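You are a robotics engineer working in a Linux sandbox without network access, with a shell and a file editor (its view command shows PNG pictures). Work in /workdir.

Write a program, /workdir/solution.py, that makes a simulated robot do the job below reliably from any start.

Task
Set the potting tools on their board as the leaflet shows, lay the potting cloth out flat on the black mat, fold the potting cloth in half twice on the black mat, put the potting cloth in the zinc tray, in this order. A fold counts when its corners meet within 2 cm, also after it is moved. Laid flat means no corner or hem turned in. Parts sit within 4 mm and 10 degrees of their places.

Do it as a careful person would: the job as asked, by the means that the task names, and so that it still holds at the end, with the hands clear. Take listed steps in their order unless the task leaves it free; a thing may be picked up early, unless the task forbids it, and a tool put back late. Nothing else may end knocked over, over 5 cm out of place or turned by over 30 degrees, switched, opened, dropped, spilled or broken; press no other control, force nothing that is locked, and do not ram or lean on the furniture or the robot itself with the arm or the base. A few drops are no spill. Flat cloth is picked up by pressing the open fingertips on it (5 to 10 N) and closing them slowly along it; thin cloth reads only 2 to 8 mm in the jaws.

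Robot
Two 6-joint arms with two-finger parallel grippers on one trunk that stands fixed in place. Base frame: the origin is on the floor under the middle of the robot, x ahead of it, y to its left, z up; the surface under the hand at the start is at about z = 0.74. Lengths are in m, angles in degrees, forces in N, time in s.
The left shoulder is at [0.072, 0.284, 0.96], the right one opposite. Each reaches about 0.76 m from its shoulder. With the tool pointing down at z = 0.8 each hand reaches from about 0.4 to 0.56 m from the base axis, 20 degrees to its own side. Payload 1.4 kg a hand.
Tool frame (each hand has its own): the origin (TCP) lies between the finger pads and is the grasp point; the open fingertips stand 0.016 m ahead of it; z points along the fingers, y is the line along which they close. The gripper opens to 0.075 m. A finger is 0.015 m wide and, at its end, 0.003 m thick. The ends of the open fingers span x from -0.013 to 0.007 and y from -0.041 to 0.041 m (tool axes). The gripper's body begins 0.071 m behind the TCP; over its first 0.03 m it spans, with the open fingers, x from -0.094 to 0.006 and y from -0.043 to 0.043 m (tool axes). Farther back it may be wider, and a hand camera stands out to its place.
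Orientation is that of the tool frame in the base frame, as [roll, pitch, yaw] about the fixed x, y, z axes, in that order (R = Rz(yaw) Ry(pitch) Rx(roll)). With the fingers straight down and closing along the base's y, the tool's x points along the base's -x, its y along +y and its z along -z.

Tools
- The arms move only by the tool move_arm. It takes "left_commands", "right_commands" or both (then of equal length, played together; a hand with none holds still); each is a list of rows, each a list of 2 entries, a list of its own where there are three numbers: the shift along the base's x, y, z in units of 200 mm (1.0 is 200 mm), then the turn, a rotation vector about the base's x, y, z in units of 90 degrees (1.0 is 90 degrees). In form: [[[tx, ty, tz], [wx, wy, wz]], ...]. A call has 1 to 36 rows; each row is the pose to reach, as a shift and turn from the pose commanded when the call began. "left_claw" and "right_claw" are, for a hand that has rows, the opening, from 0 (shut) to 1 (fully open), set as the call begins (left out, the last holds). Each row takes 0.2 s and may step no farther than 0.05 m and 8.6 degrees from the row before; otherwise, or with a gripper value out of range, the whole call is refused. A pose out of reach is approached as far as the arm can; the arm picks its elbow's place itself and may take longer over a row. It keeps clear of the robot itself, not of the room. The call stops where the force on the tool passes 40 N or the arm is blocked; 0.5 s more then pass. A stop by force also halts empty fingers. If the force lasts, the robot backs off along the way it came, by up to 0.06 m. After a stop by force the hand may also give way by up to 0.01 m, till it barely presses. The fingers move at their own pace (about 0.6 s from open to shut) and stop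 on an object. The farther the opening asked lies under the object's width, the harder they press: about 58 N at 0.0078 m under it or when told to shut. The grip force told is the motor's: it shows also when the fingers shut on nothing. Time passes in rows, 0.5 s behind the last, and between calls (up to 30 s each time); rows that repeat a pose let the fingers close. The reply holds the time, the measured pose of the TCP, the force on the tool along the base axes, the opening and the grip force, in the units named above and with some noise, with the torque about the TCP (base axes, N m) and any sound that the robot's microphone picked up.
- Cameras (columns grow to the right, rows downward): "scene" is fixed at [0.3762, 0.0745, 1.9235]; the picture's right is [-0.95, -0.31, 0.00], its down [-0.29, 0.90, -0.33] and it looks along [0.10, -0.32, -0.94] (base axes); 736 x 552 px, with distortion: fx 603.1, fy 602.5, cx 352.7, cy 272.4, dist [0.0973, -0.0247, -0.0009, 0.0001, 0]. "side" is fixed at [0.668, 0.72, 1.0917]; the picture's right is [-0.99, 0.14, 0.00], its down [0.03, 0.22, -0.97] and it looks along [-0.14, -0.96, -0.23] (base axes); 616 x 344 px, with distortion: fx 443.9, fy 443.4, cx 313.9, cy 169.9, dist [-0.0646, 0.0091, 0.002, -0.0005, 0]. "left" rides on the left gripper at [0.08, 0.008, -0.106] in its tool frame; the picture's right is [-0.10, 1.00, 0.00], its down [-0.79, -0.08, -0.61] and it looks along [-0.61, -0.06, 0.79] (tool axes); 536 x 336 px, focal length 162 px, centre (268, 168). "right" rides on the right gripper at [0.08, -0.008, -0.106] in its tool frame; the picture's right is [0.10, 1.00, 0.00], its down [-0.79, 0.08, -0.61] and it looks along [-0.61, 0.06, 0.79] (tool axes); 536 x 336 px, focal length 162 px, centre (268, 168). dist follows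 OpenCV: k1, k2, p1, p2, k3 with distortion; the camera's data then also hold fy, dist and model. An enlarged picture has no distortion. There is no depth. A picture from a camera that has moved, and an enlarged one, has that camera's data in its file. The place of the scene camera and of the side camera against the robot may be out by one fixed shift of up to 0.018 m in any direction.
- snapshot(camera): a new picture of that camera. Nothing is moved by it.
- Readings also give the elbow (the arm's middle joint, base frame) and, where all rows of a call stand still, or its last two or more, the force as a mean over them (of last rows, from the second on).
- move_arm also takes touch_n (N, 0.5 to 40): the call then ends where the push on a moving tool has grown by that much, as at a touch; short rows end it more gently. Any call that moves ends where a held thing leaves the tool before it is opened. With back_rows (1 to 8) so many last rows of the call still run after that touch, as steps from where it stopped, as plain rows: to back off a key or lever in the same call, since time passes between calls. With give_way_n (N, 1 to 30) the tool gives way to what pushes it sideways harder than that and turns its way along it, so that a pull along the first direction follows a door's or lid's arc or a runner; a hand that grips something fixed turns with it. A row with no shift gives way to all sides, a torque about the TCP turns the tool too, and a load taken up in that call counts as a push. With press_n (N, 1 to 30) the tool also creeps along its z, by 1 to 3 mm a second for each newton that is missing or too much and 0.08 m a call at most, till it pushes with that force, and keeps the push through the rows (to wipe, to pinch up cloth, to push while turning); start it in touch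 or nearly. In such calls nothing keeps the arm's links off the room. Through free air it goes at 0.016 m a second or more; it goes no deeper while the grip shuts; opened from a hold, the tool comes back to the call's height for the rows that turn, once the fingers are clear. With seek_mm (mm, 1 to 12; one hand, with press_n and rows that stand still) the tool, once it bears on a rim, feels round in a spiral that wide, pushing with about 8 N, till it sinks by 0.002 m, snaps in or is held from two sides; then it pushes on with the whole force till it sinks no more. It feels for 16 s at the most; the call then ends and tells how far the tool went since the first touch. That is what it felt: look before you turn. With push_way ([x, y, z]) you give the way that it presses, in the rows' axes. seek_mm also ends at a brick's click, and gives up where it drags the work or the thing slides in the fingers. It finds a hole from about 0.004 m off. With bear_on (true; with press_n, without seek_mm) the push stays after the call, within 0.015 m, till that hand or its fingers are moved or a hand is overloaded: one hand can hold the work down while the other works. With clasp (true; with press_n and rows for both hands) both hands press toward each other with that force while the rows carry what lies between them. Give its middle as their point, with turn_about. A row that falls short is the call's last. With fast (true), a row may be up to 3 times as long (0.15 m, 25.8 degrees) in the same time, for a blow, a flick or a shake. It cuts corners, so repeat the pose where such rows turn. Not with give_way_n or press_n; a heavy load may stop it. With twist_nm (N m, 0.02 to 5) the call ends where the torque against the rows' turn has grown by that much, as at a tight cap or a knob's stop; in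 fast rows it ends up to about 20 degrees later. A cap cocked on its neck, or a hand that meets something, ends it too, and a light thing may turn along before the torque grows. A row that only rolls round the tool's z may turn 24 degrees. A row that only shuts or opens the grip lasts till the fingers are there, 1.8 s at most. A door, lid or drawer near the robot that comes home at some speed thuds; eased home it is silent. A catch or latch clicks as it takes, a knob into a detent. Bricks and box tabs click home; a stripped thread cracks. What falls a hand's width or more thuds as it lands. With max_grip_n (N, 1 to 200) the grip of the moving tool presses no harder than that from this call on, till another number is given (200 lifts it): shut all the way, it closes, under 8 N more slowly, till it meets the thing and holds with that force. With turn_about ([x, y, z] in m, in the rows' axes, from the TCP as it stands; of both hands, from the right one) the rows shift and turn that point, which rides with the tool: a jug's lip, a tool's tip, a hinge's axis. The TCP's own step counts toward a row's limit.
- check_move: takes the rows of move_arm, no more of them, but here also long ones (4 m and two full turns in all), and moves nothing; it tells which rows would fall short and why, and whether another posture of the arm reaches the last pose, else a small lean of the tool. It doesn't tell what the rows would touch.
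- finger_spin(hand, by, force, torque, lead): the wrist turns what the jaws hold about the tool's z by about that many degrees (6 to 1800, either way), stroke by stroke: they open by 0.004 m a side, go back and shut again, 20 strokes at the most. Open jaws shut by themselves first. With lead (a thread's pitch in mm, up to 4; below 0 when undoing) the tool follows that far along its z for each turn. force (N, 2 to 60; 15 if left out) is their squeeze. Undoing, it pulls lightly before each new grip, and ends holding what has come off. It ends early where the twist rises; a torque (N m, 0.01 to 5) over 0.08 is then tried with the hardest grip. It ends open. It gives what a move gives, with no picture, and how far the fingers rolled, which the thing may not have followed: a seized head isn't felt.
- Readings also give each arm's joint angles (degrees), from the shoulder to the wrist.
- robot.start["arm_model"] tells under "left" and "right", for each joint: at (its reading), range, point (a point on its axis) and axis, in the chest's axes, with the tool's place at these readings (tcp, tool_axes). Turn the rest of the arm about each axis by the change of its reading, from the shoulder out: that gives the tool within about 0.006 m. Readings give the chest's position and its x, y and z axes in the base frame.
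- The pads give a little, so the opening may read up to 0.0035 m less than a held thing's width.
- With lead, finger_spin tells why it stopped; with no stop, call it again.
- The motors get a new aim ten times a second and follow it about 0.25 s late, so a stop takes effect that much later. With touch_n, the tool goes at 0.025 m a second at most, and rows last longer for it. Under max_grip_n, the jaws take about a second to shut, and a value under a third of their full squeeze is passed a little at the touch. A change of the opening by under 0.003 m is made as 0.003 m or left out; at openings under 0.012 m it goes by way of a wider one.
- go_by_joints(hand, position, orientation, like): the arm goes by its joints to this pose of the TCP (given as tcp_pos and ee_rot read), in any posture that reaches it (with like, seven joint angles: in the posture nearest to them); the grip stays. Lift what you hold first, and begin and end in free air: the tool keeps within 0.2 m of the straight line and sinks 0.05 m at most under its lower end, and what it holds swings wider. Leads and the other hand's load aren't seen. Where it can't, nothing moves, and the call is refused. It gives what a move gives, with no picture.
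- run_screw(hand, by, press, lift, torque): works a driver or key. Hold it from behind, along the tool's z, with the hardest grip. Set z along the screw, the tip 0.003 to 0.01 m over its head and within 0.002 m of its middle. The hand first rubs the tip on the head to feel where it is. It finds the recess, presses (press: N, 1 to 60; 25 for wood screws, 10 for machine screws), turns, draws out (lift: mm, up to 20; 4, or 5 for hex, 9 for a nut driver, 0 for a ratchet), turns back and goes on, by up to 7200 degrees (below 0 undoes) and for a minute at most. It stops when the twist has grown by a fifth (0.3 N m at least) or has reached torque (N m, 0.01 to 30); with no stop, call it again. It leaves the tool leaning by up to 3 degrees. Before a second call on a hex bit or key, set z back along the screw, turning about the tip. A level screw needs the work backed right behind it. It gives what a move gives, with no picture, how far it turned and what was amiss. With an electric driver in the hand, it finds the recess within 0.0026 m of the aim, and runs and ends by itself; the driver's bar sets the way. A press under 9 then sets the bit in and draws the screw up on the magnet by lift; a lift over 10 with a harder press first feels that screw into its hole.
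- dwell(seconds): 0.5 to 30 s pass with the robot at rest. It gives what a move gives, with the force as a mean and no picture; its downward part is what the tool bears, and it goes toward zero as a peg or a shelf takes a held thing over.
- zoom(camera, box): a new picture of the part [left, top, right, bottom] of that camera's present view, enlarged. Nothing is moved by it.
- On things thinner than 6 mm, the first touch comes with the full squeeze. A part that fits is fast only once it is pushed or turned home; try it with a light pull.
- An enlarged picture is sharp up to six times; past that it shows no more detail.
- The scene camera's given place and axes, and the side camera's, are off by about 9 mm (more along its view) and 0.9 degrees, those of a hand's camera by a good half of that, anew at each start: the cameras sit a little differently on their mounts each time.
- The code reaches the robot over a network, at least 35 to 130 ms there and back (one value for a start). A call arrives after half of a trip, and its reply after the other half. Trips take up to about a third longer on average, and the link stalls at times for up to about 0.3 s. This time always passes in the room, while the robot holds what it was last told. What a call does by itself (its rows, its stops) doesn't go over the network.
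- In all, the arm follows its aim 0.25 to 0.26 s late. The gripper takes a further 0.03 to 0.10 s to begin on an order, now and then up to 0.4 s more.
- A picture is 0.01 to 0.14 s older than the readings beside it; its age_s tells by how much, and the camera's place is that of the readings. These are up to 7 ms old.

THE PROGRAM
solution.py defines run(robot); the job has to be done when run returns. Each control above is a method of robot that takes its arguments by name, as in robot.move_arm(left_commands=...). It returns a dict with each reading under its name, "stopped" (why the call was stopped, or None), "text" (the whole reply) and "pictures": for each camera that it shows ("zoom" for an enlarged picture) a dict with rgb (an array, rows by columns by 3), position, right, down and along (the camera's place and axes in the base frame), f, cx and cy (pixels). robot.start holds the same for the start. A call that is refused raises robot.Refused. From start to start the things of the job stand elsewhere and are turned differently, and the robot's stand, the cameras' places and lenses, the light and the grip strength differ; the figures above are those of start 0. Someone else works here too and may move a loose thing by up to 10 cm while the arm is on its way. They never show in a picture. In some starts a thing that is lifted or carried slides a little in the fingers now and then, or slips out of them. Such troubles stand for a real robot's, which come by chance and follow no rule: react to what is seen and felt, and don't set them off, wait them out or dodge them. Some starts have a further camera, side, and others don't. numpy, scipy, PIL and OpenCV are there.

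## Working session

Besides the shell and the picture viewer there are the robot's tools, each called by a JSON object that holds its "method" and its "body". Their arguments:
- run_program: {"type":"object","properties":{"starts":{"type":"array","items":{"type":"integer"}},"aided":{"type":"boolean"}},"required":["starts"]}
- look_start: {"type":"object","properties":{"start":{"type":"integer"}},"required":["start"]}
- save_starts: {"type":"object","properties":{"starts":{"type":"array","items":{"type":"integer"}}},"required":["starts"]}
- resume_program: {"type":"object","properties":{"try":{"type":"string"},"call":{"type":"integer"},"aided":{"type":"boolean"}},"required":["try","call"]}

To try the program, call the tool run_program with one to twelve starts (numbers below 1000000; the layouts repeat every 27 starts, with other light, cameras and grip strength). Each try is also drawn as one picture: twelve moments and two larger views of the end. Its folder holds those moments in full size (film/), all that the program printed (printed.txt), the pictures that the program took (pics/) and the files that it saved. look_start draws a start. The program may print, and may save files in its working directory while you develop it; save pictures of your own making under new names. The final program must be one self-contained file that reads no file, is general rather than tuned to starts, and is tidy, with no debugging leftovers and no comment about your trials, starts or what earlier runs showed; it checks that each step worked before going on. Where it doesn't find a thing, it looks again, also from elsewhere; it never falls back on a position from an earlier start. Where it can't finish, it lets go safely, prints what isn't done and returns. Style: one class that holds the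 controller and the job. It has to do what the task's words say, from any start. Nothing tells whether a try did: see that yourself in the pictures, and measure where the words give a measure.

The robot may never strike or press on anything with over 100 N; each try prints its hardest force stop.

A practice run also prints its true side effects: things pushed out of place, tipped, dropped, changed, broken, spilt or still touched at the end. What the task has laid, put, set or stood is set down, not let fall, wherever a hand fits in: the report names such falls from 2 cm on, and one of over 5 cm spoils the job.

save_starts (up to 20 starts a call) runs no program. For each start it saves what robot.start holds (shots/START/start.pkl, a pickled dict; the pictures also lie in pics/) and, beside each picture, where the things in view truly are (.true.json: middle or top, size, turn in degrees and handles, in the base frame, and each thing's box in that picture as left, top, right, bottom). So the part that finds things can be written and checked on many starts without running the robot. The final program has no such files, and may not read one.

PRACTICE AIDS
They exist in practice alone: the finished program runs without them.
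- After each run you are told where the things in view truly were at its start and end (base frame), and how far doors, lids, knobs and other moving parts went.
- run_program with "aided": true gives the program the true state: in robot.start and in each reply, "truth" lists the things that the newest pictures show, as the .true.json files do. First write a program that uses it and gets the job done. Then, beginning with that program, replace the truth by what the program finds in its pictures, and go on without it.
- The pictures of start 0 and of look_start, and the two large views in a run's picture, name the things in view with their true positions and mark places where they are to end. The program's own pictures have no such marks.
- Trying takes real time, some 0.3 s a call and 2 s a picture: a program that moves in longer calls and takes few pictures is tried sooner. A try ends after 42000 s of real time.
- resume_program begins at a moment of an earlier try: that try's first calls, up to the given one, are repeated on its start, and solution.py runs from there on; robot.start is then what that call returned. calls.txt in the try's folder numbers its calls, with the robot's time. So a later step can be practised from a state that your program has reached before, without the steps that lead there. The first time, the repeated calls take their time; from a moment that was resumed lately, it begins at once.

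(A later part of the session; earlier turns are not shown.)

View /workdir/tmp/m.png

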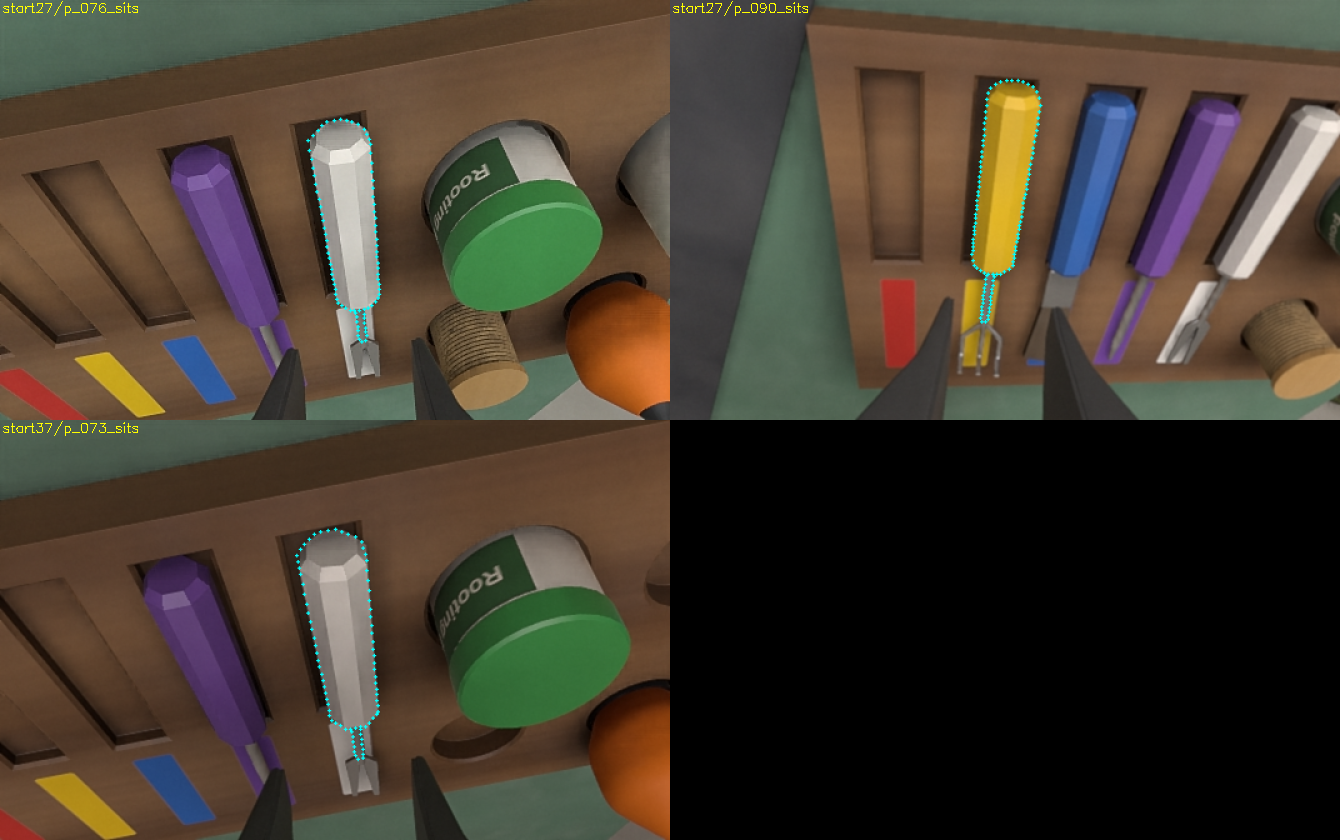

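```bash
cd /workdir && wc -l src/*.py exp/*.py && cat src/k_items.py
```

```text
   211 src/a_geom.py
   256 src/b_vision.py
   107 src/c_body.py
   102 src/d_space.py
   191 src/e_cloth_vision.py
   318 src/f_items.py
   288 src/g_arms.py
   175 src/h_plan.py
   443 src/k_items.py
   194 src/m_room.py
   434 src/p_cloth.py
   257 src/q_fold.py
    36 src/r_job.py
    35 exp/base.py
     8 exp/c0.py
     9 exp/c1.py
    16 exp/c2.py
    14 exp/c3.py
    26 exp/c4.py
    19 exp/c5.py
    11 exp/c6.py
    17 exp/c7.py
    26 exp/cal2.py
    16 exp/calib.py
    63 exp/clib.py
    21 exp/d1.py
    16 exp/d2.py
    21 exp/d3.py
    53 exp/devhead.py
     9 exp/e1.py
    14 exp/e2.py
    22 exp/e3.py
    11 exp/e4.py
     7 exp/e5.py
    15 exp/fric.py
    15 exp/g2.py
    33 exp/geo.py
     9 exp/i1.py
    20 exp/i2.py
    21 exp/ilib.py
    22 exp/k1.py
    24 exp/m1.py
     3 exp/p1.py
    51 exp/plib.py
    34 exp/q1.py
     2 exp/q2.py
    42 exp/q3.py
    19 exp/r1.py
    29 exp/s1.py
  3785 total

    # ------------------------------------------------------------ finding the potting tools

    def floor_under(self, points):
        inside = [distance_to(solid(T, (*half, 1.0)), points) < 0 for T, half in ((self.board, BOARD_HALF), (self.tray, TRAY_HALF))]
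        return np.select(inside, [BOARD_Z, TRAY_Z], MAT_Z - 0.001)

    def hidden_by_items(self, cam, board):
        mask = cam.covered.astype(np.uint8)
        for item in KIT:
            for part in item.parts if item.name in self.poses else ():
                paint_hull(mask, cam, apply(board @ item.seat if item.name in self.seated else self.poses[item.name], part.points))
        return cv2.dilate(mask, np.ones((5, 5), np.uint8))

    def fit_board(self, cam, board, spread=(1e-5, 1e-5, 0.03, 0.01, 0.01, 1e-5), reaches=(6, 3, 2), about=np.eye(4)):
        """Fits the board's pose to a picture; the spread is of its turn and shift about a place on it."""
        hidden = self.hidden_by_items(cam, board)

        def moved(v):
            return nudged(board @ about, v) @ inverse(about)

        fit = fit_outlines(lambda v: [(cam, moved(v), lambda: board_edges(cam, moved(v)), hidden)], spread, reaches, tolerance=1.3)
        fit.pose = moved(fit.v)
        return fit

    def track_furniture(self, cam, ours=False):
        """Follows the board and the tray in a scene picture; where someone else has put them is their place from then on."""
        before, fit = {"board": self.board, "tray": self.tray}, self.fit_board(cam, self.board)
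        if ours or fit.share < 0.75:
            board = find_board(cam, [colour for colour in TAGS if any(name.startswith(colour) for name in self.seated)])[0]
            fit = fit if board is None else max(fit, self.fit_board(cam, board), key=lambda f: f.good * f.share)
        log('   board share %.2f' % fit.share, np.round((fit.pose - self.board)[:2, 3] * 1e3, 1))  # DEV
        self.board = fit.pose
        self.poses.update({item.name: self.board @ item.seat for item in KIT if item.name in self.seated})
        self.tray = find_tray(cam, self.tray)[0]
        if norm(self.tray - before["tray"]) > 0.003: log('   tray moved', np.round((self.tray - before["tray"])[:2, 3] * 1e3, 1))  # DEV
        for name, T in before.items():
            shift = (getattr(self, name) - T)[:3, 3]
            self.homes[name] = shifted(self.homes.get(name, T), shift * (norm(shift) > 0.035 and not ours))

    def map_ground(self, cam):
        """Maps how far each place round the mat lies from anything but bare mat or table, and boxes the heaped cloth."""
        grid = box_grid(self.mat[:2, 3], (0.6, 0.6), 0.01, MAT_Z)
        pixels = project(cam, grid).reshape(121, 121, 2)
        on_mat = (distance_to(solid(self.mat, (*MAT_HALF + 0.01, 1.0)), grid) < 0).reshape(121, 121)
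        bare = np.maximum(sample(likeness(cam, "mat"), pixels) * on_mat, sample(likeness(cam, "table"), pixels)) > 0.4
        bare = ndimage.binary_closing(bare) & ((self.floor_under(grid) < MAT_Z) & (apply(inverse(self.table_frame()), grid)[:, 0] < 0.27)).reshape(121, 121)
        self.ground = NS(origin=grid[0, :2], room=ndimage.distance_transform_edt(bare) * 0.01)
        view, self.heap = self.look_at_cloth(), []
        if view is not None:
            middle, size, angle = cv2.minAreaRect(view.outline.astype(np.float32))
            self.heap = [solid(flat_pose(*middle, MAT_Z, math.radians(angle)), (*np.maximum(np.array(size) / 2 - inset, 0), height), 0.04)
                         for inset, height in ((0.04, 0.04), (0.07, 0.075))]

    def search_area(self, middle, camera):
        """An enlarged picture round a place, without the look-alikes on leaflet and tags, and the places in it."""
        places = box_grid(middle, (0.2, 0.2), 0.004)
        places[:, 2] = self.floor_under(places)
        cam = self.zoom_on(camera, box_corners([*middle, TABLE_Z + 0.06], [0.21, 0.21, 0.06]))
        mask, leaflet = cam.covered.astype(np.uint8), self.furniture()["leaflet"][0]
        paint_hull(mask, cam, apply(leaflet.T, box_corners([0, 0, 0], leaflet.half * [0.3, 0.9, 0.8])))
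        for y in TAGS.values():
            paint_hull(mask, cam, apply(self.board, box_corners([TAG_X, y, 0], [*TAG_HALF + 0.002, 0])))
        rim = np.min([distance_to(s, places) for s in self.furniture()["tray"]], 0)
        return cover(cam, mask), places[(np.abs(apply(inverse(self.table_frame()), places)[:, 0] - 0.1) < 0.35) & (rim > 0.013)]

    def locate(self, item, areas, camera="scene"):
        """Seeks an item where it last was, else all over the table; areas holds the pictures taken so far."""
        def area(middle):
            key = tuple(middle[:2].round(3))
            areas[key] = areas.get(key) or self.search_area(middle[:2], camera)
            return areas[key]

        seen = item.name in self.poses and stands(self.poses[item.name])
        known = self.poses.pop(item.name, pose(self.poses.get("squeeze bottle", self.tray)[:3, :3], self.tray[:3, 3]))
        first = {TRAY_Z: self.tray, BOARD_Z: self.board}.get(float(self.floor_under(known[:3, 3])), known)[:3, 3]
        best = seek_item(area(first)[0], item, box_grid(known[:2, 3], (0.008, 0.008), 0.004, known[2, 3] - item.rest), known) if seen else None
        if best and (best.quality < .6 or norm((best.pose - known)[:3, 3]) > .004): log('   stay', item.name, '%.2f' % best.quality, np.round((best.pose - known)[:3, 3] * 1e3), round(math.degrees(wrap(heading(best.pose[:, 0]) - heading(known[:, 0])))), dev_miss(self, item, best.pose))  # DEV
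        if best is None or best.quality < (0.3 if item.name in self.seated else 1.0 if item.name in self.handled else 0.47):
            tiles = apply(self.table_frame(), box_grid((0.1, 0), (0.15, 0.72), 0.33))
            pixels, size = self.pixels_of(camera, tiles)
            tiles = tiles[(np.abs(pixels / size - 0.5) < 0.65).all(1)]
            taken = [s for name, parts in self.item_solids().items() for s in parts if name in areas["found"] | self.seated]
            taken += [solid(P, (0, 0, 1), 0.02) for name, P in self.decoys if name == item.name]
            for middle in [first, *sorted(tiles, key=lambda p: norm(p - known[:3, 3]))]:
                cam, places = area(middle)
                places = places[np.min([distance_to(s, places) for s in taken] + [np.ones(len(places))], 0) > 0.006]
                best = better(best, seek_item(cam, item, places, known))
                if item.upright and item.name in self.handled:
                    best = better(best, seek_item(cam, item, places, known, toppled=True))
                log('   seek', item.name, best and '%.2f %s' % (best.quality, stands(best.pose)), dev_miss(self, item, best and best.pose)); dev_area(self, cam, item, places, best)  # DEV
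                if best and best.quality > 0.56:
                    break
            if best is None or best.quality < 0.42:
                self.decoys = [d for d in self.decoys if d[0] != item.name]
                return
        self.poses[item.name] = best.pose
        areas["found"].add(item.name)

    def look_around(self, item):
        """Seeks an item that the scene camera does not show with the cameras of the hands."""
        for hand in self.lookouts():
            self.locate(item, {"found": set(self.poses)}, hand)
            if item.name in self.poses:
                break
        self.park()

    def review(self, items=KIT):
        """Looks over the whole table: board, tray, free ground, and which items are in their seats."""
        self.park()
        cam = self.picture("scene")
        self.track_furniture(cam)
        areas = {"found": set()}
        for item in sorted(items, key=lambda item: {"grey": 0, "pale": 2}.get(item.parts[0].colour, 1)):
            self.locate(item, areas)
            shift, twist = pose_change(self.board @ item.seat, self.poses.get(item.name, self.tray))
            if norm(shift) < (0.007 if item.name in self.seated else 0.003) and norm(twist) < 0.14 and item.name not in self.rolls:
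                self.seated.add(item.name)
                self.poses[item.name] = self.board @ item.seat
            else:
                self.seated.discard(item.name)
        self.map_ground(cam)

    def look_at_item(self, hand, item, P):
        """An item's pose as a hand's camera sees it near where it is expected, or None; and the picture."""
        for reach in (0.005, 0.014):
            cam = self.zoom_on(hand, apply(P, item.bulk)[:, None] + box_corners([0, 0, 0], 3 * reach + 0.003))
            fit = spot_item(cam, item, P, [0.004, 0.004, 0.002 if item.upright and stands(P) else 9 * reach, reach, reach, 0.002])
            log('   look', hand, '%.2f %.2f' % (fit.quality, fit.share), np.round((fit.pose - P)[:3, 3] * 1e3, 1), dev_miss(self, item, fit.pose)); dev_pic(self, 'look', cam, item, fit.pose)  # DEV
            if fit.quality > (0.45 if item.parts[0].colour == "pale" else 0.34):
                return nudged(P, fit.v * [0, 0, 1, 1, 1, 1]), cam
        return None, cam

    def check_roll(self, hand, item, P, cam):
        """Notes by how many eighths the tool in a picture lies rolled over; in doubt the hand looks from both sides as well."""
        if item.upright or not item.blade.parts:
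            return self.rolls.pop(item.name, None)
        scores, here = roll_scores(cam, item, P), self.where(hand)
        if self.rolls.pop(item.name, None) is not None or scores[1:7].max() > 0.97 * scores[0]:
            views = np.array([P @ rolled(angle) @ inverse(P) @ here for angle in (0.55, -0.55)])
            for T in views[self.pose_quality(hand, views, item.opening)[1] > 0.01]:
                self.follow({hand: [T]}, 0.03, still=3)
                seen, cam = self.look_at_item(hand, item, P)
                scores += 0.0 if seen is None else roll_scores(cam, item, seen)
                self.follow({hand: [here]}, 0.03, still=0)
            if scores.max() > 1.03 * scores[0]:
                self.rolls[item.name] = item.eighths[scores.argmax()]
            log('   roll', self.rolls.get(item.name), np.round(scores * 100), dev_miss(self, item, P))  # DEV
        return None

    def look_in_hand(self, hand, item, grasp):
        """The tool's pose in the frame of the item that it holds, which may have slid in the fingers."""
        T = self.where(hand)
        P, closing = T @ inverse(grasp), unit(T[:3, 1] * [1, 1, 0])
        cam = develop(self.zoom_on(hand, apply(P, item.bulk)[:, None] + box_corners([0, 0, 0], 0.014)), self.gains[hand])
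        axes = np.array([np.cross(closing, UP), closing, UP]).T
        fit = spot_item(cam, squashed(item, grasp[:3, 1], self.gap(hand)), P, [0.005, 0.07, 0.008, 0.003, 0.0007, 0.005], axes)
        log('   in hand %.2f %.2f' % (fit.quality, fit.share), np.round(pose_change(P, fit.pose) @ axes * [[1e3], [57.3]], 1).tolist(), dev_miss(self, item, fit.pose)); dev_pic(self, 'held', cam, item, fit.pose)  # DEV
        self.poses[item.name] = fit.pose if fit.quality > 0.36 else P
        return inverse(self.poses[item.name]) @ T

    def look_at_seat(self, hand, item):
        """The pose of an item's seat as a hand's camera sees it, or None if the board is not where it was."""
        cam = self.picture(hand)
        fit = self.fit_board(cam, self.board, [0.008, 0.008, 0.015, 0.005, 0.005, 0.003], (10, 6, 3, 2), item.seat)
        log('   seat %.2f %d' % (fit.share, fit.good), np.round(fit.v * np.repeat([57.3, 1e3], 3), 1), 'sd', np.round(np.sqrt(np.diag(fit.covariance))[3:] * 1e3, 1)); dev_pic(self, 'board', cam, item, fit.pose)  # DEV
        return fit.pose @ item.seat if fit.share > 0.45 else None

    def sits_well(self, hand, item):
        """Whether a hand's camera shows an item in its seat."""
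        seat = self.look_at_seat(hand, item)
        if seat is None:
            return False
        cam = self.zoom_on(hand, apply(seat, item.bulk)[:, None] + box_corners([0, 0, 0], 0.015))
        fit = spot_item(cam, item, seat, [0.02, 0.02, 0.002 if item.upright else 0.03, 0.004, 0.004, 0.0015])
        miss = pose_change(seat, fit.pose)
        log('   sits %.2f %.2f' % (fit.quality, fit.share), np.round(miss @ seat[:3, :3] * [[1e3], [57.3]], 1).tolist(), dev_seat(self, item)); dev_pic(self, 'sits', cam, item, fit.pose)  # DEV
        if fit.quality < 0.36 or norm(miss[0, :2]) > 0.005 or miss[0, 2] > 0.004 or norm(miss[1]) > 0.12:
            return False
        self.check_roll(hand, item, fit.pose, cam)
        return item.name not in self.rolls

    # ------------------------------------------------------------ planning a tool's way

    def eased(self, hand, T, most=0.42):
        """Tool poses that lean outward, about the TCP, as little as brings them well within reach."""
        out = T[:, :3, 3] - SHOULDER[hand]
        axes = np.cross(out, UP) / np.linalg.norm(out[:, :2], axis=1, keepdims=True)
        options = np.tile(T, (5, 1, 1, 1))
        for option, lean in zip(options, np.linspace(0, most, 5)):
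            option[:, :3, :3] = Rotation.from_rotvec(lean * axes).as_matrix() @ T[:, :3, :3]
        ease = np.minimum(self.angles_for(hand, options)[1], 0.2) - 0.02 * np.arange(5)[:, None]
        return options[ease.argmax(0), np.arange(len(T))]

    def hover_over(self, hand, T):
        """Where a hand waits before it goes down to tool poses."""
        return self.eased(hand, (pose(p=0.05 * UP) @ T @ STAND_OFF).reshape(-1, 4, 4)).reshape(T.shape)

    def access_cost(self, hand, item, places, grasps):
        """What it costs a hand to come to an item and to leave it, for item poses that stand on one level."""
        T, floor = places @ grasps, self.floor_under(places[0, :3, 3])
        lifted = self.eased(hand, pose(p=0.04 * UP) @ T, item.sway)
        stations = np.concatenate([T, T @ blend(np.eye(4), STAND_OFF, 0.5), T @ STAND_OFF, self.hover_over(hand, T), lifted])
        slack, room = self.pose_quality(hand, stations, item.opening, (item.name, "table", OTHER[hand], "board" * int(floor == BOARD_Z)))
        body = hand_balls(item.opening)
        body = body[body[:, 2] < -0.025]
< truncated lines 258-261 >
...- 0.5, 0) + 5 * np.maximum(0.25 - slack, 0)
                + 100 * np.maximum(0.02 - room, 0) + 50 * ((slack < 0.03) | (room < 0.001)))

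    def best_tilts(self, hand, item, P, grasps, dislike=12):
        """For each grasp, the cost of access to an item's pose, and that pose rolled as suits the hand best."""
        cost = self.access_cost(hand, item, np.repeat(P @ item.tilts, len(grasps), 0), np.tile(grasps, (len(item.tilts), 1, 1)))
        cost = cost.reshape(-1, len(grasps)) + dislike * item.tilts[:, 2, 1, None] ** 2
        return cost.min(0), P @ item.tilts[cost.argmin(0)]

    def plan_lift(self, hand, item, A, B, grasp):
        """Tool poses that swing an item from over one pose to over another, round or over what stands between; and their cost."""
        out = np.array([A, B])[:, :2, 3] - SHOULDER[hand][:2]
        bearing, radius = np.arctan2(out[:, 1], out[:, 0]), np.linalg.norm(out, axis=1)
        spin = np.diff(bearing + wrap(np.array([heading((P @ grasp)[:, 1]) for P in (A, B)]) - math.pi / 2 - bearing))[0]
        s = np.pad(np.linspace(0, 1, 2 + int(max(norm(out[1] - out[0]) / 0.035, abs(spin) / 0.2))), 3, "edge")
        turns = np.array([pose(turn(spin * x * UP)) @ blend(A, pose(turn(-spin * UP)) @ B, x) for x in s])

        def tools(steps, detours):
            P, at = turns[steps], np.interp(s[steps], (0, 1), bearing)
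            xy = SHOULDER[hand][:2] + ((np.interp(s[steps], (0, 1), radius) + detours[:, 0]) * [np.cos(at), np.sin(at)]).T
            P[:, :3, 3] = lift_to(xy, LIFT_Z + item.rest + detours[:, 1])
            return self.eased(hand, P @ grasp, item.sway), np.linalg.norm(xy[:, None] - SHOULDER[hand][:2] - out, axis=2).min(1)

        for detours in (DETOURS[:1], DETOURS):
            T, from_end = tools(np.repeat(np.arange(len(s)), len(detours)), np.tile(detours, (len(s), 1)))
            slack, room = self.pose_quality(hand, T, item.width, (item.name, OTHER[hand]), balls_at(apply(inverse(grasp), item.bulk), 0.002))
            wanted = np.minimum(0.004 + 0.3 * from_end, 0.018)
            costs = (np.maximum(0.15 - slack, 0) + 60 * np.maximum(wanted - room, 0) + 50 * (room < 0.4 * wanted)).reshape(len(s), -1)
            if costs.sum() < 0.1:
                break
        route, cost = cheapest_route(costs + detours[:, 1], detours)
        chosen = ndimage.gaussian_filter1d(detours[route], 0.6, axis=0)
        chosen[[0, -1]] = 0
        moves = np.r_[True, (np.abs(np.diff(np.column_stack([s, chosen]), axis=0)) > 1e-3).any(1)]
        return list(tools(np.nonzero(moves)[0], chosen[moves])[0]), cost

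    def relay_places(self, item):
        """Poses in which an item can be set down on free ground, and their costs."""
        spots = lift_to(self.ground.origin + 0.01 * np.argwhere(self.ground.room[::3, ::3] > 0.035) * 3, MAT_Z + item.rest)
        spots = spots[np.max([np.linalg.norm(spots - SHOULDER[h], axis=1) for h in HANDS], 0) < 0.72]
        S = level_poses(spots, np.radians(np.arange(0, 360, 20)))
        room = map_value(self.ground, self.ground.room, placed(S, item.bulk[::3])).min(1, initial=1)
        return S[room > 0.015], 25 * np.maximum(0.06 - room[room > 0.015], 0)

    def easiest_grasps(self, hand, S, grasps, ends, costs):
        """For each of the poses, which grasp looks easiest between there and its end pose, and a rough cost of that."""
        best = np.argsort(costs)[:14]
        T = S[:, None] @ grasps[best]
        q, slack = self.angles_for(hand, T)
        slack = np.minimum(slack, self.angles_for(hand, pose(p=0.08 * UP) @ T)[1])
        swing = np.abs(q - self.angles_for(hand, ends[best] @ grasps[best])[0]) @ [0.5, 0.3, 0.3, 0.1, 0.3, 0.15]
        cost = costs[best] + swing + 5 * np.maximum(0.25 - slack, 0) + 50 * (slack < 0.03)
        return best[cost.argmin(1)], cost.min(1)

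    def plan_move(self, item, holder=None, grasp=None, relay_cost=2.0):
        """The best next move of an item: into its seat, or to a place from where it can be brought there; or None.

        An item that has toppled or rolled over is set down so turned that it comes to rest nearer to the right way up."""
        P, seat, roll = self.poses[item.name], self.board @ item.seat, np.sign(self.rolls.get(item.name, 0))
        righting = shifted(rolled(-0.66 * roll), 0.002 * UP) if roll else None if stands(P) else NEARLY_RAISED
        grasps = grasp[None] if holder else item.grasps if stands(P) else item.raising
        takes = {h: self.best_tilts(h, item, P, grasps) for h in HANDS} if holder is None else {holder: (np.zeros(1), P[None])}
        gives = {h: self.best_tilts(h, item, seat, item.grasps, 50) for h in HANDS}
        moves = []

        def least():
            return min([m.cost for m in moves] + [50])

        def consider(hand, k, target, cost, final):
            if cost < least():
                way, more = self.plan_lift(hand, item, takes[hand][1][k], target, grasps[k])
                moves.append(NS(hand=hand, grasp=grasps[k], start=takes[hand][1][k], target=target, way=way, final=final, cost=cost + more))

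        for hand, (cost, _) in takes.items() if righting is None else ():
            more, ends = gives[hand] if holder is None else self.best_tilts(hand, item, seat, grasps, 50)
            for k in np.argsort(cost + more)[:8]:
                consider(hand, k, ends[k], (cost + more)[k], True)
        S, ground = self.relay_places(item)
        tipped = S if righting is None else S @ righting
        for first, second in [(a, b) for a in takes for b in HANDS if len(S) and takes[a][0].min() + gives[b][0].min() + relay_cost < least()]:
            i, a = self.easiest_grasps(first, tipped, grasps, *takes[first][::-1])
            k, b = self.easiest_grasps(second, S, item.grasps, *gives[second][::-1])
            order = np.argsort(a + b + ground)
            order = order[np.sort(np.unique(S[order, :2, 3].round(3), axis=0, return_index=True)[1])][:60]
            cost = (relay_cost + ground[order] + takes[first][0][i[order]] + gives[second][0][k[order]]
                    + self.access_cost(first, item, tipped[order], grasps[i[order]]) + self.access_cost(second, item, S[order], item.grasps[k[order]]))
            for c, n in sorted(zip(cost, order))[:6]:
                if c < least():
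                    consider(first, i[n], tipped[n], c + self.plan_lift(second, item, S[n], gives[second][1][k[n]], item.grasps[k[n]])[1], False)
        return min((m for m in moves if m.cost < 50), key=lambda m: m.cost, default=None)

    # ------------------------------------------------------------ moving a tool

    def holds(self, hand, item):
        return abs(self.gap(hand) - item.width + 0.003) < 0.008

    def lose_item(self, hand, item, T):
        """Opens the hand and draws it back from a tool pose; how the item lies is no longer known."""
        P = self.poses[item.name]
        self.poses[item.name] = flat_pose(*P[:2, 3], float(self.floor_under(P[:3, 3])) + item.rest, heading(P[:, 0]))
        if not item.upright:
            self.rolls[item.name] = 0
        self.work_jaws([hand], item.opening)
        self.follow({hand: [T @ STAND_OFF, self.hover_over(hand, T)]}, 0.03, still=0)

    def feel_floor(self, hand, item, T):
        """Touches the ground beside a flat item; gives the tool pose put right in height, or None if a finger stands on something."""
        P = self.poses[item.name]
        clear = item.rest - GRIP_DEPTH if self.floor_under(P[:3, 3]) < P[2, 3] - 0.006 else 0.0005
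        for depth in (clear + 0.007, clear + 0.014):
            self.follow({hand: [shifted(T, -depth * UP)]}, 0.008, free=False)
            sunk = T[2, 3] - self.where(hand)[2, 3]
            if sunk < depth - 0.003:
                break
        log('   floor %.1f of %.1f' % (sunk * 1e3, depth * 1e3), self.reading[hand + '_ft_force'])  # DEV
        return shifted(T, (clear - sunk) * UP) if sunk > clear - 0.008 else None

    def pick_item(self, item, move):
        """Looks at an item from close by and grips it; gives the tool's pose in the item's frame, or None."""
        hand, tilt = move.hand, inverse(self.poses[item.name]) @ move.start
        T = move.start @ move.grasp
        self.travel(hand, self.hover_over(hand, T), item.opening, still=0)
        for _ in range(3):
            self.follow({hand: [T @ STAND_OFF]}, 0.03, still=3)
            P, cam = self.look_at_item(hand, item, self.poses[item.name])
            if P is None or self.access_cost(hand, item, (P @ tilt)[None], move.grasp[None])[0] > 50:
                self.follow({hand: [self.hover_over(hand, T)]}, 0.03, still=0)
                if P is None:
                    self.decoys.append((item.name, self.poses.pop(item.name)))
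                else:
                    self.poses[item.name] = P
                return None
            change, self.poses[item.name] = pose_change(self.poses[item.name], P), P
            T = P @ tilt @ move.grasp
            if norm(change[0]) < 0.012 and norm(change[1]) < 0.1:
                break
        self.check_roll(hand, item, P, cam)
        self.handled.add(item.name)
        near = T @ pose(p=-(0.035 if item.upright else 0.02) * UP)
        stopped = self.follow({hand: [near]}, 0.02)
        self.settle(hand, near, 0.0015, 2)
        goal = None if stopped else T if item.upright else self.feel_floor(hand, item, T)
        if goal is not None and not self.follow({hand: [goal]}, 0.01):
            self.settle(hand, goal, 0.002 if item.upright else 0.0012, 2)
            reached = self.where(hand)
            self.work_jaws([hand], 0, 2, max_grip_n=item.force)
            log('   grip', hand, self.gap(hand), np.round(pose_change(goal, reached) @ T[:3, :3] * [[1e3], [57.3]], 1).tolist())  # DEV
            if self.holds(hand, item):
                return move.grasp @ pose(p=(inverse(goal) @ reached)[:3, 3] * [1, 0, 1])
        self.lose_item(hand, item, T)
        return None

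    def lower_item(self, hand, item, T):
        """Lowers the held item until it rests; tells whether it came down as far as this tool pose."""
        above = shifted(T, (0.018 if item.upright else 0.012) * UP)
        self.follow({hand: [above]}, 0.015)
        if self.holds(hand, item):
            self.settle(hand, above, 0.0012, 5)
        if self.holds(hand, item):
            self.follow({hand: [shifted(T, -0.005 * UP)]}, 0.007, free=False, still=2)
        log('   down', np.round(pose_change(T, self.where(hand)) * [[1e3], [57.3]], 1).tolist(), self.reading[hand + '_ft_force'])  # DEV
        left = self.where(hand)[:3, 3] - T[:3, 3]
        return left[2] < 0.0055 if item.upright else left[2] < 0.0025 or (left[2] < 0.007 and norm(left[:2]) < 0.0025)

    def deliver(self, item, move, grasp):
        """Carries the held item where the move takes it and sets it down; gives the move made, or None if the item is lost on the way."""
        hand, ways = move.hand, [(move.way[:1], 0.015, 1), (move.way[1:], 0.04, 4)]
        for attempt in range(9):
            for way, step, still in ways:
                if self.holds(hand, item):
                    self.follow({hand: way}, step, still=still)
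            if not self.holds(hand, item):
                break
            grasp, target = self.look_in_hand(hand, item, grasp), move.target
            seat = self.look_at_seat(hand, item) if move.final else self.board @ item.seat
            if seat is not None or attempt == 8:
                target = target if seat is None else seat @ inverse(self.board @ item.seat) @ target
                if (self.lower_item(hand, item, target @ grasp) or not move.final or attempt == 8) and self.holds(hand, item):
                    self.release(hand, item, target, target @ grasp, move.final)
                    return move
            ways = [([shifted(target @ grasp, 0.025 * UP)], 0.015, 3)]
            if seat is None or attempt % 3 == 2:
                self.poses[item.name] = self.where(hand) @ inverse(grasp)
                self.track_furniture(self.picture("scene"))
                move = self.plan_move(item, hand, grasp) or NS(**{**vars(move), "way": move.way[-1:]})
                ways.append((move.way, 0.03, 4))
        log('   LOST', self.gap(hand))  # DEV
        self.poses[item.name] = self.where(hand) @ inverse(grasp)
        self.lose_item(hand, item, self.where(hand))
        return None

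    def release(self, hand, item, target, T, final):
        """Lets the item slide home between the loosened fingers, then opens them and draws them back."""
        for gap in (item.width + 0.001, item.opening)[item.upright:]:
            self.work_jaws([hand], gap)
        self.poses[item.name] = flat_pose(*target[:3, 3], heading(target[:, 0]))
        self.follow({hand: [T @ pose(p=-0.02 * UP)]}, 0.01, still=0)
        self.follow({hand: [T @ STAND_OFF]}, 0.025, still=3 * final)
        if final and self.sits_well(hand, item):
            self.seated.add(item.name)
        elif item.name in self.rolls and not final:
            self.rolls[item.name] = 0
        self.follow({hand: [self.hover_over(hand, T)]}, 0.03, still=0)

    def bring_item(self, item):
        """Brings an item into its seat, by way of places on the table where no one grasp serves from end to end."""
        for relays in range(6):
            move = self.plan_move(item, relay_cost=2.0 + 2 * relays) if item.name in self.poses else None
            log('MOVE', item.name, move and dev_move(move), 't %.0f' % self.reading['clock'])  # DEV
            if move is None:
                break
            self.park([OTHER[move.hand]])
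            roll, grasp = self.rolls.get(item.name), self.pick_item(item, move)
            if grasp is not None and (roll or item.name in self.rolls):
                self.poses[item.name] = self.where(move.hand) @ inverse(grasp)
                move = self.plan_move(item, move.hand, grasp) or move
            move = None if grasp is None else self.deliver(item, move, grasp)
            if move is None or move.final:
                break
        log('=====', item.name, item.name in self.seated, dev_seat(self, item))  # DEV

    def set_tools(self):
        """Seats the items in the order of the leaflet's steps; tells whether the last look finds all of them at their seats."""
        tries = {item.name: 0 for item in KIT}
        while True:
            self.review([item for item in KIT if tries[item.name] < 7])
            waiting = [item for item in KIT if item.name not in self.seated and tries[item.name] < 7]
            if not waiting:
                return all(item.name in self.poses and norm((self.poses[item.name] - self.board @ item.seat)[:3, 3]) < 0.007 for item in KIT)
            item = min(waiting, key=lambda item: (item.step + 2 * max(tries[item.name] - 4, 0), tries[item.name]))
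            tries[item.name] += 1
            if item.name not in self.poses and tries[item.name] % 3 == 0:
                self.look_around(item)
            self.bring_item(item)
```

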